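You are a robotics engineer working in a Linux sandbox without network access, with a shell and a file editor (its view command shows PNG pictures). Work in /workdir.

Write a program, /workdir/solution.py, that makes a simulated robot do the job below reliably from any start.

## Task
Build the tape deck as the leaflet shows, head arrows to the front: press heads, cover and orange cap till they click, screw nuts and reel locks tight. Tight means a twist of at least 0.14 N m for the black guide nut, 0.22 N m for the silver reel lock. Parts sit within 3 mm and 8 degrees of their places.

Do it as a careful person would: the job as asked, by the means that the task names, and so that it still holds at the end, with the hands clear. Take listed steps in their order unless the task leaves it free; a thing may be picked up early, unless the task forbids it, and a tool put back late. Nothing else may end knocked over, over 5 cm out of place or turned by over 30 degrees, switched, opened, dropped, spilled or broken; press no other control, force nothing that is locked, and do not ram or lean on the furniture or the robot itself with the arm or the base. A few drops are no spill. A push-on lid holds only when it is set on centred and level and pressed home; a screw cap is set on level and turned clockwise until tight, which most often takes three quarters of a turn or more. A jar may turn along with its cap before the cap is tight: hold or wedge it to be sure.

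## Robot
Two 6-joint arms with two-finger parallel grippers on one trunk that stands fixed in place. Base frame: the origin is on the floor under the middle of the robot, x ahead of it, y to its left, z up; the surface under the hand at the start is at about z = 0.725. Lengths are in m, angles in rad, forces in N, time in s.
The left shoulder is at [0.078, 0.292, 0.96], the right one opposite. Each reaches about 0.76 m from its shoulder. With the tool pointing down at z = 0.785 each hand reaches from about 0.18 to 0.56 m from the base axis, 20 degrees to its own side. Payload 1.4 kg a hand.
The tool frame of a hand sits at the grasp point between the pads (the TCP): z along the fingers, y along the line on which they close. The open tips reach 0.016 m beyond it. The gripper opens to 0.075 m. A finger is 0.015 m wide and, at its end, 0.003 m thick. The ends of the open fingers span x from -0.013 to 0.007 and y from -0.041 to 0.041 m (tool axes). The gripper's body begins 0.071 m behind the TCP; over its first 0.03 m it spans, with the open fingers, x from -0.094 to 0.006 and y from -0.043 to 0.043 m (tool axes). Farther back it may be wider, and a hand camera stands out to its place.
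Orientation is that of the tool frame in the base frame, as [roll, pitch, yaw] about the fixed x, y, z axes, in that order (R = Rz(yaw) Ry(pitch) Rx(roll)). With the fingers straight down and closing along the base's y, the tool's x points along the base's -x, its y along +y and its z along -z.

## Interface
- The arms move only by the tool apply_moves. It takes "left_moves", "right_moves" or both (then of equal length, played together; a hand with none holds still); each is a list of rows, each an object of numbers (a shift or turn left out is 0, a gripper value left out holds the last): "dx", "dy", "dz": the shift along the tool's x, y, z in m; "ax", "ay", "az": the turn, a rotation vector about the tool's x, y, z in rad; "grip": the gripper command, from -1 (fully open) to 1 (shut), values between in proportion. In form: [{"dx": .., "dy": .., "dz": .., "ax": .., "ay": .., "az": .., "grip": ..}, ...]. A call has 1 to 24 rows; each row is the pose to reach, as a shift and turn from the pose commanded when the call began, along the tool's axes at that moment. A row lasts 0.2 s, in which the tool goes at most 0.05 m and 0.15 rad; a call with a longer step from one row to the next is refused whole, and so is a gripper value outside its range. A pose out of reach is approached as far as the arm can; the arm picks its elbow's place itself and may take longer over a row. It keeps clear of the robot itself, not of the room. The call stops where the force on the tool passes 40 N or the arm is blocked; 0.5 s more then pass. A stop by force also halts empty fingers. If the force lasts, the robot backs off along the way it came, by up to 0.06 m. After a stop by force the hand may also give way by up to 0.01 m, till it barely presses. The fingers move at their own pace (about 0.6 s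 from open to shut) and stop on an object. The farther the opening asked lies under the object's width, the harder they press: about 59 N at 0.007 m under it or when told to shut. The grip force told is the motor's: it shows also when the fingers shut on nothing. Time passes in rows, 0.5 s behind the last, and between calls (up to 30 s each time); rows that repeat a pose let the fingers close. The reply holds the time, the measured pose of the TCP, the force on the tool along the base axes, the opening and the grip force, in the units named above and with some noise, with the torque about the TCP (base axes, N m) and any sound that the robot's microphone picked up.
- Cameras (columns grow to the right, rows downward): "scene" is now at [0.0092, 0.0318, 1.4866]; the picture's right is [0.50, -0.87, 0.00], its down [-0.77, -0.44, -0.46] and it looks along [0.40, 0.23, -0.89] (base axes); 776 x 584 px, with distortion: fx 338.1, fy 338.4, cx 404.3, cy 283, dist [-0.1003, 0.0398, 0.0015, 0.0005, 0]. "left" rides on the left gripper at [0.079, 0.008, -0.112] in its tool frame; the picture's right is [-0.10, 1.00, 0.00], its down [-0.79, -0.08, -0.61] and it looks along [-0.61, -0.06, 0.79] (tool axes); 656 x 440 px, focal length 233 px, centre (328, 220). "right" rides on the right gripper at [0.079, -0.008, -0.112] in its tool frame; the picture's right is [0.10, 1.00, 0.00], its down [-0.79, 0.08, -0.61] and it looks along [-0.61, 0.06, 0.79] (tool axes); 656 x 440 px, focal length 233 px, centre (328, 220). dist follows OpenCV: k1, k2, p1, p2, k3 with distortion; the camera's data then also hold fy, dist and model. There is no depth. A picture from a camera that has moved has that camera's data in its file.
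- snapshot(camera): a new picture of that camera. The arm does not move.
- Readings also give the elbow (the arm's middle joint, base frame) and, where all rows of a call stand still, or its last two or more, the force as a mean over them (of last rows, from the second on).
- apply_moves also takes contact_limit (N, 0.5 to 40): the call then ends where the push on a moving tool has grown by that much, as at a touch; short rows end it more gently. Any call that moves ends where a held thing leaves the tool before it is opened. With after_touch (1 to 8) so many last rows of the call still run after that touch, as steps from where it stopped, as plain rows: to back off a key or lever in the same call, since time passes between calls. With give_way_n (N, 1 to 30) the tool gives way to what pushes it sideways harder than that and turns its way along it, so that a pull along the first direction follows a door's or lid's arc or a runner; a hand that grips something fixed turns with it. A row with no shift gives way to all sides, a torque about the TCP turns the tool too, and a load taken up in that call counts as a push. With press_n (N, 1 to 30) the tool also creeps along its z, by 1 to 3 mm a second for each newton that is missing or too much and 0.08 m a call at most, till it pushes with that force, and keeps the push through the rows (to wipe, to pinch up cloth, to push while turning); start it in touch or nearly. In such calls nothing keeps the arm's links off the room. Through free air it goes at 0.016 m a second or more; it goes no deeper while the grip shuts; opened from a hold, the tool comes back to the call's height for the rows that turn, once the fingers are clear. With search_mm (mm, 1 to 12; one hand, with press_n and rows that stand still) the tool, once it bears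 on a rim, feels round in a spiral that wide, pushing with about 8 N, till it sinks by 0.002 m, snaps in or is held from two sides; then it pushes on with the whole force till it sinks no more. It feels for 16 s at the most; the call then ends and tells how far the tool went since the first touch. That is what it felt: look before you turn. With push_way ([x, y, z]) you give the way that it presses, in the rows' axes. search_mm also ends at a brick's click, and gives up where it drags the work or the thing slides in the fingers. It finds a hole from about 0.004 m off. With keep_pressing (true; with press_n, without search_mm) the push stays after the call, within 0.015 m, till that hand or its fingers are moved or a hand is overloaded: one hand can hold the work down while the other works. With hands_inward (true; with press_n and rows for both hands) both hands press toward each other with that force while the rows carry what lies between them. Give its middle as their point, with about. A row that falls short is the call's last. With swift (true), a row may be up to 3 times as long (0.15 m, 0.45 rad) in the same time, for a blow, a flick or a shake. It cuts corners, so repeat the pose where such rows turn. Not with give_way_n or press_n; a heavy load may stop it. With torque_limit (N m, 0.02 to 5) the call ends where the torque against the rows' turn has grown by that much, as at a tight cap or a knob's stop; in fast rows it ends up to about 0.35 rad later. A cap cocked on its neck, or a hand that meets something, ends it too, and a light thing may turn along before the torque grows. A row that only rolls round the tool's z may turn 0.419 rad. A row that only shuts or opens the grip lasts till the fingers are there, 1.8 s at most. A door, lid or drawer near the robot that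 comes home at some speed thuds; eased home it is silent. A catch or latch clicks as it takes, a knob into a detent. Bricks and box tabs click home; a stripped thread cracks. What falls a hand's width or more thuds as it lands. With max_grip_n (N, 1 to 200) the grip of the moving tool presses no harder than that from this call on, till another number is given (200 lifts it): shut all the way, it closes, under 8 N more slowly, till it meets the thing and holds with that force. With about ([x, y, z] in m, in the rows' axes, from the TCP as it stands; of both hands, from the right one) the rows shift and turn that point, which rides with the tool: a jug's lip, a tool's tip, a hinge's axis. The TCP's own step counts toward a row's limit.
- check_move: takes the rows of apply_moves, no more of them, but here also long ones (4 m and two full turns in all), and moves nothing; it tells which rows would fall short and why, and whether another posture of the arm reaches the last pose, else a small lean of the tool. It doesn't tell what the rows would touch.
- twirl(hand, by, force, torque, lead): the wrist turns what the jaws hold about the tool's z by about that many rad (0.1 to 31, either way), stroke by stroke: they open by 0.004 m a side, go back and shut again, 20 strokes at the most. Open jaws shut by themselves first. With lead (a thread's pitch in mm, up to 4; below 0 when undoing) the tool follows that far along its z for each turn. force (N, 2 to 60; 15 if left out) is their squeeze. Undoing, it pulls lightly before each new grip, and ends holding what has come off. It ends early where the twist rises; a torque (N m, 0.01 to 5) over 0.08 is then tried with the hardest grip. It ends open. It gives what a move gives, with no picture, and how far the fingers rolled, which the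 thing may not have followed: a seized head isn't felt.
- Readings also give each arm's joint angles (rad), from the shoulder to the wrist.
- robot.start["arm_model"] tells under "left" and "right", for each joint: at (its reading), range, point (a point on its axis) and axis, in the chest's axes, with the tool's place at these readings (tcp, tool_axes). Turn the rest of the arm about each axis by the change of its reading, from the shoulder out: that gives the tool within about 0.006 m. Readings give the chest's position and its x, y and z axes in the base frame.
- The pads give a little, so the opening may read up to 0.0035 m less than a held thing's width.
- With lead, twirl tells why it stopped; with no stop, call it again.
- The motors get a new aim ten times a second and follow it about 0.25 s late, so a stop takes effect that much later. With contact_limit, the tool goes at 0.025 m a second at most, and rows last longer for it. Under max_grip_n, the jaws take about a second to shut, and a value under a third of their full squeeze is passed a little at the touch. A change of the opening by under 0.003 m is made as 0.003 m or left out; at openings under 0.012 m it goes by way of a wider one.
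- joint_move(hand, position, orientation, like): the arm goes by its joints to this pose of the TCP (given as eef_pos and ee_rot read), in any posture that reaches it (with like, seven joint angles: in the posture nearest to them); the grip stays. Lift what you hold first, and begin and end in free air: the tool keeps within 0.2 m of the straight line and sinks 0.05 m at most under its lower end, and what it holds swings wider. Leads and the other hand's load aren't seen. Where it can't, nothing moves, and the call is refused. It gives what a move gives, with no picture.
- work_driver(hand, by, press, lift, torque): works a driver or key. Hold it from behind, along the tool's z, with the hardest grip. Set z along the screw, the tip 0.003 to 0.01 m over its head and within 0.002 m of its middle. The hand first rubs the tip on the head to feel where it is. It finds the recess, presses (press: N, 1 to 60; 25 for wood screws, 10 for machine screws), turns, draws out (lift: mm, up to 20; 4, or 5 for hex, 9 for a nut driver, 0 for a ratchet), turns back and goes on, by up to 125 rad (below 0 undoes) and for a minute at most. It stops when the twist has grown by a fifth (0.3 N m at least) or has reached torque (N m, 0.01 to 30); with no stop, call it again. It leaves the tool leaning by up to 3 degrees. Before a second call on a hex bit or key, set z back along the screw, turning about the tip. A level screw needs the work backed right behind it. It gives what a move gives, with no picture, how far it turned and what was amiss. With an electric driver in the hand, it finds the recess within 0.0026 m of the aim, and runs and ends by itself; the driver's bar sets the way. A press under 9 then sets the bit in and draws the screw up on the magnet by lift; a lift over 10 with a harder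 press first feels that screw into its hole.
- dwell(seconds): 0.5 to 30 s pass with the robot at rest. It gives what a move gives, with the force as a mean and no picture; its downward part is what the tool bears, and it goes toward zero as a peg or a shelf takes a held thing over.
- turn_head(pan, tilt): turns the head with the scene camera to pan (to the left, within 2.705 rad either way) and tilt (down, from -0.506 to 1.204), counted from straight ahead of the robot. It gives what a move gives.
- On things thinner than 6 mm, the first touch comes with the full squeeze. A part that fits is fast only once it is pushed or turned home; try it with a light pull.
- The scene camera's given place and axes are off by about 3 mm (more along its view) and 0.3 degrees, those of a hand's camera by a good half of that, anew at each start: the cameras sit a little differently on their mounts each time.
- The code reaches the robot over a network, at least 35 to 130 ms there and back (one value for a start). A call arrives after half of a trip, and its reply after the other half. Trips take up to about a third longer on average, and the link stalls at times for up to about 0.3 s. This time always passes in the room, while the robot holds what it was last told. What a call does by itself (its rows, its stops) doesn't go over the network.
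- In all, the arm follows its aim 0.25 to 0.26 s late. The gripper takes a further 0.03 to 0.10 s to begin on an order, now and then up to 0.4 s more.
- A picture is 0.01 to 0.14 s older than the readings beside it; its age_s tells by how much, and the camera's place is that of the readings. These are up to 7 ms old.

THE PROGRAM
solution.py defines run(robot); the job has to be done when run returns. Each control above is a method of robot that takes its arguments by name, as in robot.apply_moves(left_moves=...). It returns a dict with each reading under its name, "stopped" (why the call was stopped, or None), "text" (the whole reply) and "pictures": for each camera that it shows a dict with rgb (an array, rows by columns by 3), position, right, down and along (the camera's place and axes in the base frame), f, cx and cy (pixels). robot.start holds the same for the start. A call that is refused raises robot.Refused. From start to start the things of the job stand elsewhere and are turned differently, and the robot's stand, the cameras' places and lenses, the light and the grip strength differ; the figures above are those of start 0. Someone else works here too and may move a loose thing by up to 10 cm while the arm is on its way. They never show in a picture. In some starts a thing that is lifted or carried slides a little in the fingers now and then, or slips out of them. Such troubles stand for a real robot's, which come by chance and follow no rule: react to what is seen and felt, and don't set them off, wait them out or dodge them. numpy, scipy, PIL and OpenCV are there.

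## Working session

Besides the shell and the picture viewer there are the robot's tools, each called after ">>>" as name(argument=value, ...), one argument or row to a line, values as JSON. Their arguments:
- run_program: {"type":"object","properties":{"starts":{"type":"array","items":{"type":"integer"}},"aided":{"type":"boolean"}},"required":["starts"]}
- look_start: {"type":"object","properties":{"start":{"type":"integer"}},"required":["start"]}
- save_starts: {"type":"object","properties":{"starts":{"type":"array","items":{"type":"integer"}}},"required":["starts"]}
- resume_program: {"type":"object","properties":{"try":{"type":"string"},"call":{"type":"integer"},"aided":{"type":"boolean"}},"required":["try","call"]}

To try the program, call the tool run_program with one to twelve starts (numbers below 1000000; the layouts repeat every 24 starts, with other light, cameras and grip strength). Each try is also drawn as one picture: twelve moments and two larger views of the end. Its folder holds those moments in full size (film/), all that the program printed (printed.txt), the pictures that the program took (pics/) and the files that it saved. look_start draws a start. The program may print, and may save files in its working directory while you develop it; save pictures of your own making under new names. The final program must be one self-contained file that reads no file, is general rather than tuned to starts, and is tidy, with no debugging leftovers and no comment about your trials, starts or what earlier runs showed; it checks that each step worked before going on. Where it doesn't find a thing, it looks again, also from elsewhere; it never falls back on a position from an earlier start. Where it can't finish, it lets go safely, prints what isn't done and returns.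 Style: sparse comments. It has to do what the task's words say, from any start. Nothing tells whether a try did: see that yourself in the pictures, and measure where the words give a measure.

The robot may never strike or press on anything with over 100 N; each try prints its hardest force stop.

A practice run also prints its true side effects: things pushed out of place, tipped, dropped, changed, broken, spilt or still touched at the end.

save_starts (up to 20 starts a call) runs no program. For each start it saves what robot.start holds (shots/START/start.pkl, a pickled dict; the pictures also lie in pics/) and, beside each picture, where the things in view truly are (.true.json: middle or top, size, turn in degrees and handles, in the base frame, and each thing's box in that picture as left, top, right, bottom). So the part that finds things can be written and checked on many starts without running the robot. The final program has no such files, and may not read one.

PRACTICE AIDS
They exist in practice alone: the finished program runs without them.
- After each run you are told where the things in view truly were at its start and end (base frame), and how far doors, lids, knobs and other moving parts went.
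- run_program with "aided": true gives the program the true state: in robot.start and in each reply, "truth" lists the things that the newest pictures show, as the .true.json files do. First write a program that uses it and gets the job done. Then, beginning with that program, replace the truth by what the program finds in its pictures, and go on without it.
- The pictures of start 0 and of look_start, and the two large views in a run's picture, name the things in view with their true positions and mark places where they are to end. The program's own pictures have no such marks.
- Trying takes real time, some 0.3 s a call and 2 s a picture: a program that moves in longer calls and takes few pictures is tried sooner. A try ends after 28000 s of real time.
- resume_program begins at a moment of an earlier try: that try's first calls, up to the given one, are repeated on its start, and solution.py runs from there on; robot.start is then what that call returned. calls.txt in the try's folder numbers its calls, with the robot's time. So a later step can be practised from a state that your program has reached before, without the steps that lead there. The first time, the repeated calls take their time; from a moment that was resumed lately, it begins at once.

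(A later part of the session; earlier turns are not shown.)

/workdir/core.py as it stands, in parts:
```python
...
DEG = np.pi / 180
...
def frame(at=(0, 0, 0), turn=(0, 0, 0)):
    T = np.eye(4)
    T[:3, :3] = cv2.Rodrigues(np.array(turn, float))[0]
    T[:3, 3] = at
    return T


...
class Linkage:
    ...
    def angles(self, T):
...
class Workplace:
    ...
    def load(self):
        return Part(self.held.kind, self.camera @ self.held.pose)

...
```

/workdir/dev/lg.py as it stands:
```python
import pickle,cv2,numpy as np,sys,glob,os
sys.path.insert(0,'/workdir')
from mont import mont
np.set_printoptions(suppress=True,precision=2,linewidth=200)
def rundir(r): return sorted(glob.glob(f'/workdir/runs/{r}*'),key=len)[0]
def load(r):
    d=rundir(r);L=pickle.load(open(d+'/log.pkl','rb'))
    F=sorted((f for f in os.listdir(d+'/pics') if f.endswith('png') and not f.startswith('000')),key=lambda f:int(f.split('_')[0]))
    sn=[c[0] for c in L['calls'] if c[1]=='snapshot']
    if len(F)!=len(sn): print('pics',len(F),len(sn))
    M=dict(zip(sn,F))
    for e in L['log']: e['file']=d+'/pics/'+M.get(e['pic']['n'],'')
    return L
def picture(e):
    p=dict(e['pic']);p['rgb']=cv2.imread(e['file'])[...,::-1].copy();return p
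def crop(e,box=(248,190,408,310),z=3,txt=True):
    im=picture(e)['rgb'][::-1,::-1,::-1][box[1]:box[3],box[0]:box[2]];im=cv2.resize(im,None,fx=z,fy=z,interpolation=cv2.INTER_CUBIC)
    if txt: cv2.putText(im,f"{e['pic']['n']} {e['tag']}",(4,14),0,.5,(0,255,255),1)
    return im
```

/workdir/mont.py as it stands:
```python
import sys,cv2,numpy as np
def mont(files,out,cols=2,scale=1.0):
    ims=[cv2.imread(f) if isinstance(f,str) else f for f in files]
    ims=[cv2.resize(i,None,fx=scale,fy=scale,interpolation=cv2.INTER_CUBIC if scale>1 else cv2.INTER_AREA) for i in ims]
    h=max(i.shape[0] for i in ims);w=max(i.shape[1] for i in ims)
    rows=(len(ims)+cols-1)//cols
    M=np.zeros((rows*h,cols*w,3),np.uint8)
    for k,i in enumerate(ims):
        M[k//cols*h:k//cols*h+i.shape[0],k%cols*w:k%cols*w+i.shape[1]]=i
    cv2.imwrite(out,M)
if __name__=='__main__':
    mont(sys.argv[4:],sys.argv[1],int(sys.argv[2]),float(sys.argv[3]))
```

>>> run_program(
  starts=[0,1,3,2],
  aided=true,
)

```text
start 0: the program ran to its end; ended at 520 s after 273 calls; force stops 0; side effects: none; picture: runs/013_start0/film.png
truly, at the start (base frame, m): bare tape deck middle [0.51, 0.27, 0.784], turned -90.0 degrees; brass spacer middle [0.293, 0.45, 0.73], turned -158.0 degrees; guide roller middle [0.316, 0.558, 0.733], turned -145.0 degrees; brass spacer middle [0.324, 0.001, 0.73], turned -128.0 degrees; guide roller middle [0.309, -0.069, 0.733], turned 176.0 degrees; capstan sleeve middle [0.453, 0.058, 0.748], turned -90.0 degrees; rubber pinch roller middle [0.453, 0.007, 0.744], turned -90.0 degrees; full silver reel middle [0.605, 0.538, 0.748], turned -90.0 degrees; empty gold reel middle [0.605, 0.002, 0.748], turned -90.0 degrees; black guide nut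 middle [0.386, 0.584, 0.743], turned 160.0 degrees; silver reel lock middle [0.455, 0.592, 0.744], turned -90.0 degrees; black guide nut middle [0.398, -0.051, 0.743], turned -90.0 degrees; silver reel lock middle [0.455, -0.052, 0.744], turned -90.0 degrees; black erase head middle [0.51, 0.537, 0.747], turned -78.0 degrees; red record head middle [0.51, 0.589, 0.747], turned -105.0 degrees; green playback head middle [0.51, 0.485, 0.747], turned -82.0 degrees
truly, at the end (base frame, m): bare tape deck middle [0.51, 0.27, 0.784], turned -90.0 degrees; brass spacer middle [0.293, 0.45, 0.73], turned -158.0 degrees; guide roller middle [0.316, 0.558, 0.733], turned -145.0 degrees; guide roller middle [0.437, 0.14, 0.805], turned -156.0 degrees; capstan sleeve middle [0.453, 0.058, 0.748], turned -90.0 degrees; rubber pinch roller middle [0.453, 0.007, 0.744], turned -90.0 degrees; full silver reel middle [0.605, 0.538, 0.748], turned -90.0 degrees; empty gold reel middle [0.605, 0.002, 0.748], turned -90.0 degrees; black guide nut middle [0.386, 0.584, 0.743], turned 160.0 degrees; silver reel lock middle [0.455, 0.592, 0.744], turned -90.0 degrees; black guide nut middle [0.438, 0.14, 0.82], turned -1.0 degrees; silver reel lock middle [0.455, -0.052, 0.744], turned -90.0 degrees; black erase head middle [0.51, 0.537, 0.747], turned -78.0 degrees; red record head middle [0.51, 0.589, 0.747], turned -105.0 degrees; green playback head middle [0.51, 0.485, 0.747], turned -82.0 degrees; head cover middle [0.511, 0.002, 0.751], turned -90.0 degrees
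setback 12 the fingers have missed it

start 1: the program ran to its end; ended at 523 s after 314 calls; force stops 0; side effects: none; picture: runs/013_start1/film.png
truly, at the start (base frame, m): bare tape deck middle [0.51, 0.27, 0.784], turned -90.0 degrees; brass spacer middle [0.376, 0.509, 0.742], turned 116.0 degrees; guide roller middle [0.319, 0.615, 0.733], turned -6.0 degrees; brass spacer middle [0.408, -0.009, 0.742], turned -150.0 degrees; guide roller middle [0.324, -0.045, 0.733], turned -148.0 degrees; capstan sleeve middle [0.453, 0.058, 0.748], turned -90.0 degrees; rubber pinch roller middle [0.453, 0.007, 0.744], turned -90.0 degrees; full silver reel middle [0.605, 0.538, 0.748], turned -90.0 degrees; empty gold reel middle [0.605, 0.002, 0.748], turned -90.0 degrees; black guide nut middle [0.398, 0.591, 0.743], turned -90.0 degrees; silver reel lock middle [0.455, 0.592, 0.744], turned -90.0 degrees; black guide nut middle [0.398, -0.051, 0.743], turned -90.0 degrees; silver reel lock middle [0.455, -0.052, 0.744], turned -90.0 degrees; black erase head middle [0.499, 0.538, 0.747], turned 1.0 degrees; red record head middle [0.51, 0.589, 0.747], turned -105.0 degrees; green playback head middle [0.51, 0.485, 0.747], turned -82.0 degrees
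truly, at the end (base frame, m): bare tape deck middle [0.51, 0.27, 0.784], turned -90.0 degrees; brass spacer middle [0.376, 0.509, 0.742], turned 116.0 degrees; guide roller middle [0.319, 0.615, 0.733], turned -6.0 degrees; brass spacer middle [0.408, -0.009, 0.742], turned -150.0 degrees; guide roller middle [0.324, -0.045, 0.733], turned -148.0 degrees; capstan sleeve middle [0.453, 0.058, 0.748], turned -90.0 degrees; rubber pinch roller middle [0.453, 0.007, 0.744], turned -90.0 degrees; full silver reel middle [0.605, 0.538, 0.748], turned -90.0 degrees; empty gold reel middle [0.555, 0.187, 0.81], turned -71.0 degrees; black guide nut middle [0.398, 0.591, 0.743], turned -90.0 degrees; silver reel lock middle [0.317, 0.091, 0.732], turned -178.0 degrees; black guide nut middle [0.398, -0.051, 0.743], turned -90.0 degrees; silver reel lock middle [0.555, 0.187, 0.828], turned -85.0 degrees; black erase head middle [0.499, 0.538, 0.747], turned 1.0 degrees; red record head middle [0.51, 0.589, 0.747], turned -105.0 degrees; green playback head middle [0.51, 0.485, 0.747], turned -82.0 degrees
setback 16 it has come off its thread
setback 16 it does not go on

start 3: the program ran to its end; ended at 419 s after 255 calls; force stops 0; side effects: none; picture: runs/013_start3/film.png
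truly, at the start (base frame, m): bare tape deck middle [0.51, 0.27, 0.784], turned -90.0 degrees; brass spacer middle [0.359, 0.599, 0.73], turned 143.0 degrees; guide roller middle [0.315, 0.643, 0.733], turned 24.0 degrees; brass spacer middle [0.374, 0.057, 0.742], turned 159.0 degrees; guide roller middle [0.342, -0.031, 0.733], turned -35.0 degrees; capstan sleeve middle [0.655, 0.094, 0.748], turned 96.0 degrees; rubber pinch roller middle [0.453, 0.007, 0.744], turned -90.0 degrees; full silver reel middle [0.605, 0.538, 0.748], turned -90.0 degrees; empty gold reel middle [0.605, 0.002, 0.748], turned -90.0 degrees; black guide nut middle [0.398, 0.591, 0.743], turned -90.0 degrees; silver reel lock middle [0.455, 0.592, 0.744], turned -90.0 degrees; black guide nut middle [0.407, -0.041, 0.743], turned -105.0 degrees; silver reel lock middle [0.455, -0.052, 0.744], turned -90.0 degrees; black erase head middle [0.51, 0.537, 0.747], turned -78.0 degrees; red record head middle [0.51, 0.589, 0.747], turned -105.0 degrees; green playback head middle [0.505, 0.472, 0.747], turned 89.0 degrees
truly, at the end (base frame, m): bare tape deck middle [0.51, 0.27, 0.784], turned -90.0 degrees; brass spacer middle [0.359, 0.599, 0.73], turned 143.0 degrees; guide roller middle [0.315, 0.643, 0.733], turned 24.0 degrees; brass spacer middle [0.374, 0.057, 0.742], turned 159.0 degrees; guide roller middle [0.342, -0.031, 0.733], turned -35.0 degrees; capstan sleeve middle [0.299, 0.495, 0.731], turned 150.0 degrees; rubber pinch roller middle [0.424, 0.205, 0.804], turned 30.0 degrees; full silver reel middle [0.605, 0.538, 0.748], turned -90.0 degrees; empty gold reel middle [0.605, 0.002, 0.748], turned -90.0 degrees; black guide nut middle [0.398, 0.591, 0.743], turned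 -90.0 degrees; silver reel lock middle [0.455, 0.592, 0.744], turned -90.0 degrees; black guide nut middle [0.407, -0.041, 0.743], turned -105.0 degrees; silver reel lock middle [0.455, -0.052, 0.744], turned -90.0 degrees; black erase head middle [0.51, 0.537, 0.747], turned -78.0 degrees; red record head middle [0.51, 0.589, 0.747], turned -105.0 degrees; green playback head middle [0.44, 0.27, 0.804], turned -91.0 degrees
setback 4 the fingers have missed it
setback 4 it does not go on

start 2: the program ran to its end; ended at 218 s after 119 calls; force stops 0; side effects: none; picture: runs/013_start2/film.png
truly, at the start (base frame, m): bare tape deck middle [0.51, 0.27, 0.784], turned -90.0 degrees; brass spacer middle [0.408, 0.706, 0.73], turned 107.0 degrees; guide roller middle [0.348, 0.506, 0.738], turned 94.0 degrees; brass spacer middle [0.314, 0.059, 0.73], turned 112.0 degrees; guide roller middle [0.352, -0.111, 0.733], turned 88.0 degrees; capstan sleeve middle [0.453, 0.058, 0.748], turned -90.0 degrees; rubber pinch roller middle [0.453, 0.007, 0.744], turned -90.0 degrees; full silver reel middle [0.605, 0.538, 0.748], turned -90.0 degrees; empty gold reel middle [0.605, 0.002, 0.748], turned -90.0 degrees; black guide nut middle [0.398, 0.591, 0.743], turned -90.0 degrees; silver reel lock middle [0.455, 0.592, 0.744], turned -90.0 degrees; black guide nut middle [0.398, -0.051, 0.743], turned -90.0 degrees; silver reel lock middle [0.455, -0.052, 0.744], turned -90.0 degrees; black erase head middle [0.51, 0.537, 0.747], turned -78.0 degrees; red record head middle [0.51, 0.589, 0.747], turned -105.0 degrees; green playback head middle [0.51, 0.485, 0.747], turned -82.0 degrees
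truly, at the end (base frame, m): bare tape deck middle [0.51, 0.27, 0.784], turned -90.0 degrees; brass spacer middle [0.438, 0.4, 0.792], turned 78.0 degrees; guide roller middle [0.348, 0.506, 0.738], turned 94.0 degrees; brass spacer middle [0.314, 0.059, 0.73], turned 112.0 degrees; guide roller middle [0.438, 0.399, 0.805], turned -108.0 degrees; capstan sleeve middle [0.453, 0.058, 0.748], turned -90.0 degrees; rubber pinch roller middle [0.453, 0.007, 0.744], turned -90.0 degrees; full silver reel middle [0.605, 0.538, 0.748], turned -90.0 degrees; empty gold reel middle [0.605, 0.002, 0.748], turned -90.0 degrees; black guide nut middle [0.398, 0.591, 0.743], turned -90.0 degrees; silver reel lock middle [0.455, 0.592, 0.744], turned -90.0 degrees; black guide nut middle [0.398, -0.051, 0.743], turned -90.0 degrees; silver reel lock middle [0.455, -0.052, 0.744], turned -90.0 degrees; black erase head middle [0.51, 0.537, 0.747], turned -78.0 degrees; red record head middle [0.44, 0.3, 0.803], turned -90.0 degrees; green playback head middle [0.51, 0.485, 0.747], turned -82.0 degrees
```

```bash
cd /workdir; cat > dev/o.sh <<'E'
#!/bin/bash
# o.sh run_start [from-regex] : condensed log
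sed -n "/${2:-==}/,\$p" /workdir/runs/$1/out.txt | grep -v "look \|truth stroke" | sed 's/  */ /g; s/\[ /[/g; s/ \]/]/g; s/true-est/t-e/; s/offset/off/' | cut -c1-${3:-150}
E
chmod +x dev/o.sh; dev/o.sh 013_start0
```

```text
25 == 8 brass spacer clock 76.5 cpu 26.2
27 inspect 0.78 moved [0.5 -1.5 -0.1] t-e [2.7 4.3 2.] yaw -128 tilt 0/0 []
27 plan True [318. -5. 730.] pitch 0.03 take 17.71 32.0 [-50. 51. -3. -49. -3. -7.] place 35.14 32.0 [-22. 46. -11. -37. -4. -5.]
32 load 0.39 change [0.3 -0.4 0.] t-e [2.2 4. 1.] yaw -129 tilt 0/0 off 
32 picked 13.3 tool-take [0.03 0.87 0.59]
34 load 0.56 change [-0. 0. -0.1] t-e [-2. 0.6 2.9] yaw -129 tilt 1/0 off [0.7 1.5 61.1]
36 load 0.41 change [0.1 0. -0.] t-e [-1.3 1.3 2.1] yaw -129 tilt 1/1 off [-1.2 1.8 38.9]
38 load 0.38 change [-0. 0. -0.] t-e [-2. 0.7 2.3] yaw -129 tilt 1/1 off [0.5 -0.7 39.7]
40 load 0.53 change [-0. -0. 0.] t-e [-2. 1.3 2.5] yaw -129 tilt 1/1 off [0.5 -0.2 40.5]
40 lead [-0.1 0.4 -0.28 0.17 -0.25 -0.16]
41 PECK [0. 0. 0.] depth 13.01 off [1.89 -1.54 21.99] F [0.1 -1. 1.2]
42 truth peck [-0.7 0. 25.] -100 1
43 lowered [1.87 -1.64 -2.78] [-0.1 -0.6 0.9]
45 SITS brass spacer 0.47 [-0.09 -0.24 1.29] truth (array([-0., 0., 0.]), -10, 0)
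45 == 10 guide roller clock 115.8 cpu 28.17
47 inspect None [('rubber pinch roller', 0.59), ('brass spacer', 0.36)]
49 inspect 0.44 moved [2.5 0.4 0.3] t-e [1.2 4.9 1.1] yaw 176 tilt 0/0 [('black erase head', 0.36), ('guide roller', 0.36)]
49 plan True [304. -76. 735.] pitch 0.12 take 19.09 44.0 [-56. 61. -23. -40. -4. -0.] place 31.82 44.0 [-22. 46. -12. -36. -4. -5.]
54 load 0.21 change [0.5 -0.2 0.1] t-e [1. 3.7 -0.3] yaw 175 tilt 0/0 off 
54 picked 24.8 tool-take [-1.82 -0.37 1.23]
56 load 0.27 change [-0. 0.2 -0.3] t-e [-0.9 -0. 1.9] yaw 175 tilt 0/0 off [1.6 1.1 47.1]
58 load 0.4 change [0. 0.1 -0.1] t-e [-1.3 0.5 1.5] yaw 175 tilt 1/1 off [-0.4 1.6 27.5]
60 load 0.39 change [-0. -0. 0.] t-e [-0.6 -0.2 1.5] yaw 175 tilt 1/1 off [-0.9 -0.8 30.5]
62 load 0.41 change [0. 0. -0.1] t-e [-0.6 0.5 2.] yaw 175 tilt 1/1 off [1.1 -0.5 33.]
64 load 0.38 change [0. -0. 0.2] t-e [-0.6 0.1 1.9] yaw 175 tilt 1/1 off [0. -0.1 30.1]
64 lead [-0.05 0.46 -0.13 0.02 -0.34 -0.34]
65 PECK [0. 0. 0.] depth 13.38 off [1.15 -0.5 11.62] F [1. -0.3 0.7]
66 truth peck [0.2 0. 14.] -155 1
67 lowered [1.37 -0.45 -1.94] [-0.9 0.8 2.3]
69 SITS guide roller 0.49 [0. -0.07 0.46] truth (array([0., 0., 0.]), -65, 0)
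69 == 12 black guide nut clock 155.8 cpu 31.2
71 inspect 0.89 moved [-1. -0.7 -1.2] t-e [1.6 4.7 2.3] yaw -90 tilt 0/0 []
71 plan True [393. -58. 743.] pitch 0.01 take 26.77 43.0 [-50. 66. -36. -32. -3. -51.] place 33.98 43.0 [-22. 44. -14. -32. -4. -5.]
81 SETBACK the fingers have missed it
82 == 12 black guide nut clock 184.9 cpu 31.91
84 inspect 0.77 moved [0.2 -0.4 -0.9] t-e [1.3 5.1 3.2] yaw -90 tilt 0/0 []
84 plan True [393. -58. 742.] pitch 0.01 take 27.54 43.0 [-51. 63. -30. -35. -3. -66.] place 33.97 43.0 [-22. 44. -14. -32. -4. -5.]
92 load 0.52 change [-0.3 -0.5 0.2] t-e [2.1 3.8 2.7] yaw -91 tilt 0/0 off 
92 picked 24.8 tool-take [-3.91 1.9 0.68]
94 load 0.45 change [0.1 0.1 -0.1] t-e [-2. 1. 3.4] yaw -91 tilt 1/1 off [-0.5 -0.9 32.1]
96 load 0.46 change [0. -0.1 -0.] t-e [-2.3 1.8 3.5] yaw -91 tilt 1/1 off [2.6 6.3 13.]
98 load 0.48 change [-0. 0. 0.] t-e [-1.9 1.9 3.5] yaw -91 tilt 1/1 off [2.2 5.2 14.]
100 load 0.43 change [0. -0.1 0.1] t-e [-1.4 1.6 4.1] yaw -91 tilt 1/1 off [1.7 3.4 13.4]
102 load 0.47 change [0. 0. -0.1] t-e [-2.3 1.2 3.9] yaw -91 tilt 1/1 off [3.7 3.8 17.6]
104 load 0.45 change [-0. -0.1 0.1] t-e [-1.6 1.4 3.7] yaw -91 tilt 1/1 off [2.9 4.6 14.8]
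104 lead [-0.16 0.45 0.01 -0.07 -0.24 -0.41]
105 PECK [2.6 4.3 0.] depth 4.15 off [2.91 4.37 4.85] F [2.8 -1.2 3.4]
106 truth peck [0.2 6. 8.5] -1 1
108 load 0.39 change [-2.3 1.5 -0.] t-e [0.5 0.6 0.1] yaw -91 tilt 1/1 off [-3.3 2.5 14.4]
110 load 0.44 change [0.1 -0. 0.] t-e [0.4 0.2 -0.] yaw -91 tilt 1/1 off [0.8 -0.2 15.5]
112 load 0.45 change [-0. -0. -0.] t-e [0.3 0.1 -0.8] yaw -91 tilt 1/1 off [0.9 -0.1 15.3]
114 load 0.39 change [0. -0. -0.] t-e [0.2 0. -0.6] yaw -91 tilt 1/1 off [0. 0. 14.1]
114 lead [-0.16 0.48 -0.19 0.01 -0.37 -0.27]
115 PECK [0. 0. 0.] depth 2.92 off [0.6 -0.78 6.08] F [3.3 -0.3 3.6]
116 truth peck [0.1 0. 6.5] -1 0
117 STROKE False M [-0.12 -0.22 0.08] F [0.1 -0.6 2.2] heading -142.73 pads [-1.15 -1.89 10.21] 25.0 
124 STROKE False M [-0.12 0. 0.06] F [-5.5 1.7 0.7] heading -123.12 pads [0.43 -1.65 8.38] 25.0 
131 STROKE False M [0.03 0.1 0.05] F [4.9 -2.7 1.9] heading -123.05 pads [0.48 -1.42 8.04] 24.6 
138 STROKE False M [-0.14 0.2 0.07] F [5.5 -2.4 2.1] heading -122.87 pads [0.32 -2.55 8.43] 24.6 
145 STROKE False M [-0.09 -0.02 0.05] F [2.5 -2.8 1.8] heading -122.47 pads [1.05 -0.89 8.88] 24.9 
152 STROKE False M [-0.06 -0.03 0.09] F [2.8 -1.1 2.8] heading -122.57 pads [0.1 -2.21 8.69] 25.0 
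159 STROKE False M [-0.17 -0.03 0.06] F [-4.8 2.2 0.9] heading -122.76 pads [0.53 -1.01 8.92] 24.4 
166 STROKE False M [-0.14 0.02 0.06] F [4.9 -3. 1.6] heading -122.88 pads [0.69 -1.36 7.88] 24.6 
173 STROKE False M [-0.1 -0.08 0.07] F [-3.2 1.9 0.4] heading -122.9 pads [0.65 -1.58 8.05] 25.0 
180 STROKE False M [-0.12 -0.03 0.07] F [-4.5 2.5 0.8] heading -122.87 pads [0.54 -1.52 8.7] 25.0 
187 STROKE False M [-0.09 -0.02 0.05] F [0.7 -0.6 1.9] heading -122.69 pads [0.58 -0.98 8.37] 24.4 
193 !! apply_moves stopped in row 21 (left hand): the torque grew by the amount asked; the commanded pose is now the measured one {'stopped in row 21 
193 STROKE True M [0.05 0.14 -0.15] F [-3.2 1.2 0.8] heading -91.38 pads [0.29 -1.16 9.25] 24.6 
206 TIGHTEN False 7.12 [0.15, 0.13, 0.19, 0.11, 0.17, 0.22, 0.19, 0.2, 0.22, 0.24, 0.23, 0.24]
210 !! apply_moves stopped in row 3 (left hand): the torque grew by the amount asked; the commanded pose is now the measured one {'stopped in row 3 (l
210 STROKE True M [-0.06 -0.08 -0.19] F [3.3 -0.2 1.4] heading 64.04 pads [0.73 -0.57 8.64] 24.8 
223 TIGHTEN False 7.12 [0.08, 0.09, 0.17, 0.15, 0.13, 0.09, 0.12, 0.16, 0.14, 0.07, 0.19, 0.2]
227 !! apply_moves stopped in row 3 (left hand): the torque grew by the amount asked; the commanded pose is now the measured one {'stopped in row 3 (l
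227 STROKE True M [0.07 0.05 -0.22] F [3.4 -0.9 1.6] heading 54.66 pads [1.04 -0.23 8.75] 24.4 
240 TIGHTEN False 7.58 [0.14, 0.17, 0.22, 0.17, 0.25, 0.21, 0.25, 0.21, 0.19, 0.27, 0.27, 0.27]
244 !! apply_moves stopped in row 2 (left hand): the torque grew by the amount asked; the commanded pose is now the measured one {'stopped in row 2 (l
244 STROKE True M [0.07 -0.02 -0.22] F [5.9 -0.7 1.6] heading 65.32 pads [0.15 -1.51 7.42] 25.0 
257 TIGHTEN True 4.69 [0.07, 0.22, 0.2, 0.19, 0.24, 0.24, 0.24, 0.29, 0.23, 0.25, 0.34, 0.4]
258 truth tight [0. 0. 0.5] -1 0
259 twist 0.5 4.8 [0.16 0.5 0.2] [2.8 -0.8 1.6] [-0.01 0.01 0. 0. 0. -0.05] 
260 twist 0.7 5.11 [0.07 0.47 0.32] [3.4 0.4 2.] [-0.01 0.01 0.01 -0. -0. -0.07] 
261 twist 0.9 6.69 [0.17 0.53 0.39] [2.8 -1.2 2.] [-0.01 0.01 0. 0.01 0. -0.07] 
262 twist 1.1 9.72 [0.16 0.66 0.29] [2.9 0.2 1.8] [-0.01 0.01 0. 0.01 0. -0.06] 
263 twist 1.3 14.78 [0.23 0.64 0.16] [2.4 0.2 0.8] [-0.01 0.01 0. 0.01 -0.01 -0.05] 
264 twist 1.5 21.08 [0.25 0.47 0.26] [2. 0.5 1.3] [-0.01 0.01 0.01 0.02 -0.03 -0.06] 
265 twist 1.7 26.82 [0.28 0.46 0.6] [2.6 0.8 1.2] [-0.01 0.01 0.01 0.01 -0.03 -0.09] 
266 twist 1.9 34.91 [0.36 0.39 0.44] [2. -1. 1.1] [-0.01 0.01 0. 0.01 -0.03 -0.07] 
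267 twist 2.1 46.25 [0.4 0.4 0.19] [0.1 1.9 1.7] [-0.01 0.01 0.01 0.02 -0.03 -0.04] 
268 twist 2.3 56.66 [0.16 0.14 0.61] [0.6 1.4 1.6] [-0.01 0.01 0. 0.02 -0.04 -0.07] 
269 twist 2.5 69.83 [-0.05 0.04 0.38] [2.5 2.1 2.1] [-0.02 0. 0.01 0.01 -0.03 -0.05] 
270 truth over [0. 0. 0.5] -1 0
272 SITS black guide nut 0.65 [-0.04 0.06 -0.15] truth (array([0. , 0. , 0.5]), 89, 0)
273 END 519.6 35.81
```

```bash
cd /workdir && dev/o.sh 013_start1 == 130 | head -90
```

```text
19 == 14 empty gold reel clock 51.5 cpu 15.38
22 inspect 0.83 moved [-2.8 -1.1 0.5] t-e [1.2 3.4 -3.9] yaw -90 tilt 0/0 [('capstan sleeve', 0.38)]
22 plan True [605. 0. 752.] pitch 35.14 take 31.03 54.0 [-28. 74. -52. -55. -1. -0.] place 31.18 54.0 [-12. 39. 2. -73. -1. -1.]
27 load 0.71 change [0.1 -0.4 0.3] t-e [0.4 2.9 -3.8] yaw -90 tilt 0/1 off 
27 picked 35.0 tool-take [-0.5 0.54 -1.38]
29 load 0.7 change [-0. 0. 0.1] t-e [0.3 -0.4 -1.2] yaw -90 tilt 2/2 off [-5.4 0.4 39.2]
31 load 0.71 change [0. -0. 0.] t-e [0.6 -0.5 -1.2] yaw -90 tilt 1/1 off [-3.6 4.6 33.2]
33 load 0.7 change [-0. 0. -0.] t-e [1.7 -0. -1.8] yaw -90 tilt 1/1 off [-2.7 -2. 33.8]
35 load 0.74 change [0. 0. -0.] t-e [1.3 -0.2 -1.7] yaw -90 tilt 0/0 off [0.8 1.2 38.7]
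37 load 0.73 change [0. 0. 0.] t-e [0.8 -0.6 -0.8] yaw -90 tilt 0/0 off [0.4 -0.3 37.8]
37 lead [-0.24 -0.03 0. -0.76 -0.12 -0.09]
38 PECK [0. 0. 0.] depth 11.87 off [-0.98 -0.58 20.13] F [-0.2 1. 0.4]
39 truth peck [0.1 -1. 19.] -75 1
40 lowered [-1.35 -0.43 1.92] [0.3 0.5 4.2]
42 SITS empty gold reel 0.59 [-0.18 0.01 1.82] truth (array([0., 0., 0.]), 15, 0)
42 == 16 silver reel lock clock 87.6 cpu 16.86
44 inspect 0.80 moved [-0.6 2.1 1.8] t-e [0.1 2.8 -2.2] yaw -90 tilt 0/0 []
44 plan True [456. -53. 746.] pitch 20.06 take 25.27 49.0 [-42. 63. -32. -49. 4. 12.] place 34.41 49.0 [-13. 51. -28. -41. -1. -1.
49 load 0.53 change [-0.3 -0.2 -0.1] t-e [0.2 0.6 -3.4] yaw -90 tilt 1/0 off 
49 picked 30.8 tool-take [0.18 0.69 -1.23]
51 load 0.63 change [0.2 0. 0.1] t-e [0.6 -0.5 -1.2] yaw -90 tilt 1/1 off [-0.6 3.6 23.2]
53 load 0.55 change [0. 0. 0.] t-e [-0.2 0.1 -2.2] yaw -90 tilt 1/0 off [0.2 6. 14.2]
55 load 0.58 change [-0. -0. 0.] t-e [0.3 -0.1 -1.5] yaw -90 tilt 1/0 off [0.8 5.1 14.4]
57 load 0.59 change [0. 0. -0.1] t-e [0.2 -0.7 -1.4] yaw -90 tilt 1/0 off [0.9 3.8 16.4]
59 load 0.58 change [-0. -0. 0.1] t-e [0.5 -0.6 -1.3] yaw -90 tilt 1/0 off [1.6 5.6 14.3]
61 load 0.64 change [0. 0. -0.] t-e [0.8 -0.1 -1.5] yaw -90 tilt 1/0 off [1.2 5.1 17.5]
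61 lead [-0.24 0.64 -0.45 0.13 -0.2 -0.16]
62 PECK [1.3 4.8 0.] depth -1.31 off [2.06 4.48 11.31] F [2.3 0.1 3.]
63 truth peck [3. 4. 9.] -75 1
65 load 0.61 change [1.4 -0.4 0.] t-e [-0.7 0.5 0.2] yaw -90 tilt 1/1 off [1.7 -0.5 15.8]
67 load 0.6 change [-0. -0. -0.] t-e [-0.9 0.1 -0.3] yaw -90 tilt 1/0 off [-0.1 -0.1 15.3]
67 lead [-0.22 0.39 -0.21 0.03 -0.24 -0.29]
68 PECK [0. 0. 0.] depth 1.82 off [0.82 -0.95 8.18] F [2.7 0.4 3.5]
69 truth peck [0. 0. 8.] -75 0
70 STROKE False M [0.02 0.14 0.07] F [-4.3 0.7 0.6] heading -91.59 pads [1.78 -0.47 19.72] 31.0 
75 STROKE False M [0.08 0.26 0.12] F [10.6 -1.8 2.6] heading -91.45 pads [1.25 -0.58 12.35] 30.6 
80 STROKE False M [0.09 0.36 0.12] F [14.8 -2. 2.5] heading -91.71 pads [1.07 1.24 12.23] 30.4 
85 STROKE False M [0.02 0.26 0.11] F [-14.3 1.6 0.7] heading -91.92 pads [1.35 -0.92 11.26] 30.8 
90 STROKE False M [0. 0.16 0.1] F [-5.7 0. 0.7] heading -92.01 pads [-0.55 0.26 8.09] 31.0 
95 STROKE False M [-0.01 0.24 0.11] F [5.3 -1.3 1.4] heading -91.99 pads [-0.09 0.24 8.53] 30.6 
100 STROKE False M [0.05 0.19 0.13] F [-1.3 0.4 1.4] heading -91.89 pads [0.51 0.04 10.27] 30.8 
105 STROKE False M [0.1 0.17 0.13] F [-13.3 1.3 -0.6] heading -91.99 pads [1.66 0.35 10.92] 31.0 
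110 STROKE False M [0.02 0.03 0.09] F [-14.1 2.5 0.2] heading -91.9 pads [-1.64 -0.04 9.1] 30.4 
115 STROKE False M [0.01 0.12 0.11] F [-0.4 -0.2 0.2] heading -91.87 pads [-2.09 0.18 8.89] 30.4 
120 STROKE False M [0.09 -0.06 0.09] F [-17.5 2. -0.4] heading -91.6 pads [0.43 1.07 10.49] 31.0 
125 STROKE False M [0.07 0. 0.12] F [-13.9 2. 0.8] heading -92.01 pads [1.36 0.12 12.32] 30.8 
130 STROKE False M [-0.01 0.22 0.12] F [-12.3 1.8 -0.4] heading -92.17 pads [-2.02 0.97 7.68] 30.1 
135 STROKE False M [0.06 -0.23 0.11] F [-15.1 2.5 0.7] heading -92.05 pads [1.82 -0.27 11.78] 30.8 
140 !! apply_moves stopped in row 3 (left hand): the torque grew by the amount asked; the commanded pose is now the measured one {
140 STROKE True M [-0.02 0.05 -0.09] F [4.2 -1.7 -0.8] heading 50.46 pads [1.46 0.12 11.96] 30.8 
153 TIGHTEN False 7.81 [0.14, 0.18, 0.19, 0.22, 0.24, 0.21, 0.2, 0.28, 0.25, 0.22, 0.3, 0.3]
157 !! apply_moves stopped in row 2 (left hand): the torque grew by the amount asked; the commanded pose is now the measured one {
157 STROKE True M [0.01 -0.01 -0.03] F [-10.2 2. -1.2] heading 66.0 pads [0.73 -2.38 21.15] 25.7 
162 !! apply_moves stopped in row 3 (left hand): the torque grew by the amount asked; the commanded pose is now the measured one {
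162 STROKE True M [-0.07 -0.12 -0.31] F [-16.9 6.1 -3.4] heading 63.88 pads [3.41 3.69 7.6] 30.8 
175 TIGHTEN False 7.34 [0.04, 0.1, 0.15, 0.15, 0.17, 0.12, 0.14, 0.08, 0.19, 0.16, 0.2, 0.35]
179 !! apply_moves stopped in row 4 (left hand): the torque grew by the amount asked; the commanded pose is now the measured one {
179 STROKE True M [-0.05 0.05 -0.15] F [-7.5 2.6 -3.5] heading 53.98 pads [-0.17 -1.84 16.82] 29.9 
192 TIGHTEN False 7.67 [0.07, 0.17, 0.23, 0.32, 0.23, 0.31, 0.29, 0.3, 0.18, 0.21, 0.27, 0.25]
195 SETBACK it has come off its thread
196 == 16 silver reel lock clock 372.1 cpu 20.25
198 inspect 0.89 moved [1. -2.9 1.] t-e [-1.4 0.2 -1.4] yaw -90 tilt 0/0 []
198 plan True [457. 593. 745.] pitch 15.02 take 20.17 49.0 [36. 58. -22. -49. -1. -4.] place 40.47 49.0 [-13. 58. -42. -29. -0. -1
206 load 0.87 change [1.8 0.6 0.6] t-e [-1.3 -0.7 -2.5] yaw -90 tilt 0/0 off 
206 picked 30.8 tool-take [1.3 0.55 1.84]
208 load 0.53 change [0.1 -0. -0.1] t-e [-0.5 -0.4 -0.] yaw -90 tilt 2/1 off [6.8 -2.6 37.]
210 load 0.53 change [-0. 0.1 0.1] t-e [-0.5 0.5 -0.3] yaw -90 tilt 3/2 off [7.8 5.5 20.3]
212 load 0.57 change [0. -0.1 -0.1] t-e [-0.6 0. -0.5] yaw -90 tilt 1/0 off [2.7 4. 17.5]
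214 load 0.57 change [0. -0. 0.1] t-e [-0.6 0.4 -0.2] yaw -90 tilt 1/0 off [0.7 5.6 16.2]
216 load 0.63 change [0. -0. 0.] t-e [-1.1 -0.4 -0.] yaw -90 tilt 1/0 off [1.2 5.4 15.]
218 load 0.6 change [0. 0.1 -0.1] t-e [-0.7 0.1 0.1] yaw -90 tilt 1/0 off [1.8 3.9 15.9]
220 load 0.59 change [-0.1 -0.1 0.2] t-e [-0.4 0. -0.] yaw -90 tilt 1/0 off [0.4 5. 15.]
220 lead [-0.22 0.96 0.29 1. -0.55 -1.51]
221 PECK [1.2 4.8 0.] depth -5.95 off [1.34 4.06 15.95] F [6.7 -1.1 5.9]
222 truth peck [0. 0. 0.] -85 0
224 load 0.43 change [1.3 -0.4 4.5] t-e [-2. 0.6 1.1] yaw -90 tilt 0/1 off [1. -0.6 15.9]
226 load 0.37 change [-0. 0.1 -0.] t-e [-2.1 -0.3 -0.3] yaw -90 tilt 1/1 off [1.3 0.3 24.3]
228 load 0.35 change [0.2 -0.2 0.] t-e [-2.3 0.6 1.] yaw -90 tilt 0/0 off [-0.6 0.5 14.]
230 load 0.41 change [-0.1 0.1 0.] t-e [-2. 0.8 0.6] yaw -90 tilt 0/1 off [0.1 -0.8 14.4]
232 load 0.42 change [-0.1 0. -0.] t-e [-2. -0. 0.3] yaw -90 tilt 1/0 off [0.1 1. 18.7]
234 load 0.37 change [0.2 -0.2 0.] t-e [-1.8 0.7 1.8] yaw -90 tilt 0/0 off [-0.1 -0.7 13.3]
234 lead [-0.24 0.94 0.38 0.96 -0.35 -1.24]
235 PECK [0. 0. 0.] depth -4.14 off [0.1 -1.02 14.14] F [3.6 -0.1 4.2]
236 truth peck [0. 0. -0.] -85 0
238 load 0.4 change [-0.1 0.2 -0.] t-e [-2. -0.2 1.3] yaw -90 tilt 0/1 off [0. 0.2 15.7]
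238 lead [-0.23 0.81 0.59 0.91 -0.44 -1.28]
239 PECK [0. 0. 0.] depth -4.22 off [0.34 -0.64 14.22] F [4.5 -0.7 4.9]
240 truth peck [0. 0. 0.] -85 0
242 load 0.41 change [-0.1 0. -0.] t-e [-1.7 0.5 0.7] yaw -90 tilt 1/0 off [0.8 0.5 17.3]
244 load 0.42 change [0. 0. -0.] t-e [-2. 0.1 0.6] yaw -90 tilt 1/0 off [2.1 -0.1 18.4]
```

```bash
cd /workdir && cat > /tmp/lag.py <<'E'
import sys;sys.path.insert(0,'/workdir/dev')
from lg import *
from core import *
lk=Linkage('left')
def rp(r): return frame(np.array(r['left_eef_pos'])*1e3,Rotation.from_euler('xyz',r['left_ee_rot']).as_rotvec())
L=load(sys.argv[1]); C={c[0]:c for c in L['calls']}
lo,hi=int(sys.argv[2]),int(sys.argv[3])
for e in L['log']:
    n=e['pic']['n']
    if lo<=n<=hi and 'aim' in e:
        r=C[n-1][3]; qa=lk.angles(e['aim']); qm=lk.angles(rp(r)); 
        print(n,e['tag'],'aim',(qa/DEG).round(2),'lag',((qa-qm)/DEG).round(2),'creep',((e['q']-qm)/DEG).round(2),'xyz',(e['aim'][:3,3]-rp(r)[:3,3]).round(1))
E
python /tmp/lag.py 013_start0 94 116; python /tmp/lag.py 013_start1 51 68; python - <<'E'
import sys;sys.path.insert(0,'/workdir/dev')
from lg import *
L=load('013_start0')
print([(c[0],c[3]['left_gripper_force'],round(c[3]['left_finger_gap']*1e3,1)) for c in L['calls'] if c[0] in (90,91,115,117,124,193,194,200,206,257,259,262,266,269)])
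E
```

```text
94 hover aim [-22.26  42.76 -18.06 -25.98  -4.1   -4.94] lag [ 0.06 -0.27  0.37 -0.25 -0.05  0.11] creep [-0.05 -0.27  0.37 -0.21  0.09  0.04] xyz [-0.3  0.3  0.3]
96 hover aim [-21.71  44.47 -15.66 -29.4   -4.4   -5.73] lag [-0.15  0.36  0.25 -0.09 -0.4  -0.25] creep [-0.02 -0.22  0.33 -0.24 -0.01  0.  ] xyz [-2.3 -1.3 -3.3]
98 hover aim [-21.88  44.51 -16.22 -28.93  -4.57  -5.8 ] lag [-0.29  0.27  0.1  -0.08 -0.3  -0.47] creep [-0.03 -0.15  0.25 -0.17 -0.03  0.01] xyz [-1.7 -2.1 -2.2]
100 hover aim [-22.02  44.41 -16.33 -28.92  -4.49  -6.  ] lag [-0.1   0.19 -0.15  0.15 -0.38 -0.21] creep [-0.01 -0.22  0.32 -0.15 -0.01 -0.03] xyz [-0.8 -1.4 -0.6]
102 hover aim [-21.79  44.32 -16.56 -28.74  -4.54  -5.75] lag [-0.18  0.44  0.07 -0.02 -0.11 -0.27] creep [-0.04 -0.2   0.25 -0.09  0.01  0.03] xyz [-1.6 -0.9 -3.3]
104 hover aim [-21.89  44.55 -16.3  -28.95  -4.31  -5.84] lag [-0.21  0.37  0.16 -0.13 -0.14 -0.43] creep [-0.05 -0.09  0.15 -0.06  0.1  -0.02] xyz [-1.6 -1.1 -3.2]
108 hover aim [-22.49  44.48 -15.28 -30.06  -4.47  -5.35] lag [-0.13  0.45 -0.22  0.04 -0.36 -0.34] creep [-0.   -0.29  0.37 -0.19 -0.01 -0.08] xyz [-0.6 -1.6 -2.2]
110 hover aim [-22.54  45.5  -17.21 -29.11  -4.56  -5.12] lag [-0.19  0.63 -0.33  0.12 -0.22 -0.14] creep [-0.05 -0.12  0.11 -0.03  0.05 -0.01] xyz [-0.8 -1.8 -3. ]
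112 hover aim [-22.59  45.5  -17.07 -29.15  -4.46  -5.01] lag [-0.17  0.52 -0.02 -0.06 -0.36 -0.23] creep [ 0.01 -0.11  0.14 -0.07 -0.02  0.02] xyz [-1.4 -1.6 -3.5]
114 hover aim [-22.59  45.38 -16.79 -29.29  -4.54  -5.12] lag [-0.15  0.29  0.1  -0.13 -0.34 -0.24] creep [ 0.   -0.19  0.29 -0.14  0.03  0.04] xyz [-1.3 -1.5 -2.4]
51 hover aim [-12.62  50.69 -32.08 -36.13  -0.47  -1.18] lag [-0.28 -0.24  0.46 -0.55  0.03  0.15] creep [-0.01  0.01 -0.05  0.08  0.04 -0.01] xyz [ 0.1 -2.6  0.1]
53 hover aim [-12.31  50.76 -28.99 -39.31  -1.01  -1.93] lag [-0.21  0.56 -0.09 -0.04 -0.25 -0.22] creep [ 0.03  0.   -0.05  0.11  0.   -0.06] xyz [-1.  -2.2 -4.3]
55 hover aim [-12.4   50.73 -29.31 -39.23  -1.01  -1.87] lag [-0.29  0.44 -0.14 -0.02 -0.15 -0.38] creep [ 0.04 -0.02  0.07  0.01 -0.05 -0.1 ] xyz [-0.6 -2.6 -3. ]
57 hover aim [-12.48  50.71 -29.61 -39.01  -0.86  -2.01] lag [-0.15  0.52 -0.2  -0.09 -0.19 -0.25] creep [ 0.   -0.09  0.15 -0.12  0.03  0.01] xyz [-0.  -1.7 -3.4]
59 hover aim [-12.3   50.81 -29.71 -39.01  -1.01  -2.  ] lag [-0.33  0.41 -0.43  0.2   0.01 -0.23] creep [-0.04  0.06 -0.09  0.1   0.09  0.05] xyz [-0.1 -2.7 -1.5]
61 hover aim [-12.43  50.6  -29.7  -38.91  -0.88  -2.01] lag [-0.23  0.61 -0.41  0.07 -0.19 -0.19] creep [ 0.02 -0.03  0.04 -0.06  0.01 -0.03] xyz [ 0.  -2.5 -3.1]
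65 hover aim [-12.97  50.79 -30.01 -38.63  -0.78  -1.38] lag [-0.22  0.42 -0.12 -0.06 -0.21 -0.29] creep [ 0.03  0.02 -0.08  0.08  0.01 -0.07] xyz [-0.5 -2.3 -2.9]
67 hover aim [-12.97  49.9  -28.38 -39.66  -0.77  -1.47] lag [-0.15  0.54 -0.42  0.13 -0.3  -0.34] creep [ 0.07  0.14 -0.21  0.1  -0.06 -0.05] xyz [ 0.1 -2.  -2.5]Traceback (most recent call last):
  File "<stdin>", line 4, in <module>
KeyError: 'left_gripper_force'
```

```bash
cd /workdir && dev/o.sh 013_start3 == 140 | grep -v "  lead\| lead " | awk '!/ load /|| NR%3==0' | head -100; stat -c '%y %n' runs/013_start*/solution.py runs/013_start*/log.pkl runs/013_start*/pics/004_scene.png runs/011_start*/log.pkl| cut -c12-19,36-
```

```text
25 == 4 capstan sleeve clock 72.2 cpu 19.48
27 inspect 0.67 moved [4.8 -1.5 1.4] t-e [-3.9 2.1 -1.7] yaw 96 tilt 0/0 []
29 inspect 0.78 moved [-1.7 -0.7 0.] t-e [-2.2 2.8 -1.7] yaw 96 tilt 0/0 []
29 plan False [657. 92. 749.] pitch 35.0 take 135.61 30.01 [-19. 79. -58. -54. 0. 7.] place 32.09 30.0 [35. 25. 58. -113. 12. 25.]
39 SETBACK the fingers have missed it
40 == 4 capstan sleeve clock 112.4 cpu 26.94
42 inspect 0.69 moved [0.4 0.3 0.] t-e [-2.5 2.5 -1.7] yaw 96 tilt 0/0 []
44 inspect 0.84 moved [-3.8 2.2 -0.5] t-e [1.3 0.3 -1.2] yaw 96 tilt 0/0 []
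44 plan True [654. 95. 749.] pitch 34.96 take 115.48 30.0 [-19. 77. -56. -54. -0. 7.] place 32.16 30.0 [-10. 20. 34. -87. -5. 0.]
55 picked 11.5 tool-take [1.4 0.47 2.23]
57 load 0.52 change [0.4 -0.2 1.9] t-e [1.4 -1.6 -0.5] yaw 93 tilt 1/1 off [-0.3 -1.4 51.5]
62 PECK [0. 0. 0.] depth 0.46 off [2.01 -0.49 23.54] F [-2.4 1.8 8.5]
63 truth peck [2.1 -1. 22.] 93 6
67 load 0.46 change [0.2 -0.1 0.] t-e [-0.9 -0.6 -0.4] yaw 93 tilt 7/0 off [1. 0.6 30.4]
73 load 0.42 change [-0.1 0. -0.] t-e [-0.3 -1. -0.2] yaw 93 tilt 7/0 off [0.5 -0. 29.2]
74 PECK [0. 0. 0.] depth 0.92 off [3.16 -0.94 23.08] F [-3.1 2.6 8.1]
75 truth peck [2.1 -1. 21.] 92 9
77 load 0.4 change [-1. 0.4 -0.] t-e [-0. -0.8 -1.2] yaw 93 tilt 10/0 off [0.2 0.7 30.2]
83 load 0.39 change [0.2 -0.1 0.] t-e [0.2 -0.9 -0.8] yaw 92 tilt 10/0 off [2. -1.2 30.8]
88 PECK [1.2 -0.3 0.] depth 0.92 off [3.26 -0.61 23.08] F [-4.8 0.6 8.1]
89 truth peck [3.1 -1. 21.] 92 13
93 load 0.31 change [0.5 -0.1 0.] t-e [-1.6 0.2 -1.5] yaw 92 tilt 14/0 off [-1.3 -0.3 29.5]
99 load 0.35 change [-0.1 -0. -0.] t-e [-2.3 -0.3 -1.8] yaw 92 tilt 14/0 off [-0.5 0.2 30.8]
100 PECK [-1.2 0.3 0.] depth 4.18 off [3.9 -0.96 19.82] F [-2.1 0.8 4.9]
101 truth peck [2.1 -1. 17.] 92 12
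103 load 0.24 change [-0.2 -0. -0.] t-e [-1.9 -0.1 -6.1] yaw 92 tilt 13/0 off [1.1 1. 31.1]
109 load 0.18 change [0.1 -0. 0.] t-e [-2.6 0.2 -5.8] yaw 92 tilt 13/0 off [1.8 0.8 30.8]
114 PECK [0.3 1.2 0.] depth -0.12 off [4.49 -0.71 24.12] F [-3.6 0.8 9.5]
115 truth peck [2.1 -1. 16.] 92 12
119 load 0.25 change [0.2 -0.1 0.] t-e [-2.4 -0.1 -6.1] yaw 92 tilt 12/0 off [-0.5 -0.9 31.1]
120 PECK [-0.3 -1.2 0.] depth -0.68 off [5.7 -1.65 24.68] F [-4. 1.6 9.9]
121 truth peck [2.1 -1. 17.] 92 15
123 load 0.28 change [0.9 -0.2 0.] t-e [-4.1 0.5 -5.3] yaw 92 tilt 15/1 off [1.2 -0.6 30.3]
129 load 0.27 change [0.1 -0.1 4.5] t-e [-0.9 0. -5.4] yaw 92 tilt 15/0 off [0. -0.1 34.4]
130 PECK [0. 0. 0.] depth 0.27 off [3.37 -1. 23.73] F [-3.7 1.2 6.5]
131 truth peck [2.1 -1. 17.] 92 14
133 load 0.26 change [0.6 -0.2 0.] t-e [-1.3 -0.4 -5.2] yaw 92 tilt 15/0 off [3.4 -0.6 30.1]
138 PECK [2.3 -0.6 0.] depth 1.67 off [5.24 -1.28 22.33] F [-3.8 1.6 7.8]
139 truth peck [4.1 -2. 21.] 92 19
143 load 0.36 change [0.5 -0.1 0.] t-e [-1.1 -0.1 -2.2] yaw 91 tilt 20/0 off [-1.7 0. 31.2]
148 PECK [-2.3 0.6 0.] depth 2.2 off [-0.73 -3.11 21.8] F [-2.1 1. 7.3]
149 truth peck [-3.9 -3. 20.] 89 36
149 SETBACK it does not go on
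153 inspect 0.54 moved [-2.4 -1.3 -3.7] t-e [-0.6 -5. 1.1] yaw 91 tilt 90/90 []
153 == 2 green playback head clock 272.1 cpu 40.77
156 inspect 0.92 moved [-6.3 -2.6 0.4] t-e [-1. -1. -0.1] yaw 0 tilt 0/0 []
156 plan True [506. 474. 748.] pitch 0.03 take 25.38 39.5 [26. 67. -40. -26. -3. 67.] place 39.97 39.5 [-9. 35. 7. -40. -2. -76.]
161 picked 20.7 tool-take [0.71 -1.5 1.26]
164 load 0.68 change [-0.1 0. -0.1] t-e [0.6 0.6 0.6] yaw 0 tilt 1/0 off [0.7 1.1 53.9]
169 PECK [0. 0. 0.] depth 0.49 off [-0.87 -0.28 5.51] F [-1. 0.7 4.2]
170 truth peck [0. -0. 5.5] -90 1
171 !! apply_moves None {'heard': 'snap'}
172 PRESS (14, 20) [14.0, 0.2] 'snap' [-0.81 1.33 0.05]
174 SITS green playback head 0.87 [-0.08 0.08 1.08] truth (array([0. , -0. , 0.5]), -1, 1)
174 == 5 rubber pinch roller clock 308.0 cpu 41.98
176 inspect 0.95 moved [-2.1 -1.5 -1.1] t-e [1.3 1.7 0.2] yaw -90 tilt 0/0 [('brass spacer', 0.83)]
176 plan True [452. 6. 743.] pitch 0.02 take 32.37 46.0 [-40. 64. -32. -31. -2. -75.] place 36.12 46.0 [-12. 42. -4. -36. -2. 16.]
181 picked 26.6 tool-take [-0.21 -0.74 -0.37]
188 load 0.89 change [0. 0. 0.] t-e [-0.1 0.2 0.9] yaw -90 tilt 1/1 off [0.3 -0.4 27.1]
189 PECK [0. 0. 0.] depth 13.68 off [-0.47 0.01 8.32] F [-3. 0.4 1.1]
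190 truth peck [0.1 -0. 9.] 30 1
191 lowered [0.17 -0.35 -0.78] [2.7 -0.8 3.]
193 SITS rubber pinch roller 0.68 [0.09 -0.48 0.36] truth (array([0., -1., -0.]), 120, 0)
193 == 6 orange roller cap clock 337.7 cpu 43.09
195 inspect 0.73 moved [-4.5 -5.8 -0.1] []
195 plan True [453. 511. 743.] pitch 0.03 take 22.56 37.0 [29. 65. -35. -29. -2. 5.] place 34.97 37.0 [-13. 41. -6. -33. -2. 2.]
200 picked 17.8 tool-take [0.39 -2.22 -0.89]
206 load 0.25 change [0. -0. -0.] off [0.6 0.2 13.9]
212 load 0.26 change [0. -0. 0.] off [-0.5 0.9 14.8]
215 PECK [0. 0. 0.] depth 6.61 off [0.66 -0.85 1.39] F [0.4 0.2 1.4]
221 PRESS (14, 20, 26, 32) [13.8, 20.7, 26.0, 32.1, 3.8] '' [0.64 0.15 -1.08]
227 load 0.26 change [-0. 0. -0.] off [-0.7 0.6 13.5]
230 PECK [0. 0. 0.] depth 3.78 off [0.58 -0.51 4.22] F [3.5 -0.9 3.]
236 PRESS (14, 20, 26, 32) [12.7, 19.7, 25.6, 30.6, 3.4] '' [0.86 0.34 -0.88]
237 !! apply_moves None {'heard': 'snap'}
239 !! apply_moves None {'heard': 'pop'}
244 load 0.22 change [-0. -0. 0.] off [1.3 0.4 14.4]
249 PECK [1.2 -0.3 0.] depth -2.0 off [0.76 -1.5 10.] F [1.8 1. 4.4]
251 !! apply_moves None {'heard': 'snap'}
252 PRESS (14, 20) [10.3, 0.1] 'snap' [-1.08 0.58 2.27]
254 SITS orange roller cap 0.18 [-0.09 -0.02 0.66] truth None
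255 END 419.1 45.86
02:10:05 runs/013_start0/solution.py
02:10:08 runs/013_start1/solution.py
02:09:59 runs/013_start2/solution.py
02:10:11 runs/013_start3/solution.py
02:31:33 runs/013_start0/log.pkl
02:31:41 runs/013_start1/log.pkl
02:17:58 runs/013_start2/log.pkl
02:25:39 runs/013_start3/log.pkl
00:00:00 runs/013_start0/pics/004_scene.png
00:00:00 runs/013_start1/pics/004_scene.png
00:00:00 runs/013_start2/pics/004_scene.png
00:00:00 runs/013_start3/pics/004_scene.png
01:47:38 runs/011_start0/log.pkl
01:55:20 runs/011_start1/log.pkl
01:48:55 runs/011_start12/log.pkl
01:52:42 runs/011_start13/log.pkl
01:49:46 runs/011_start2/log.pkl
01:52:50 runs/011_start3/log.pkl
01:50:20 runs/011_start7/log.pkl
01:52:21 runs/011_start9/log.pkl
```

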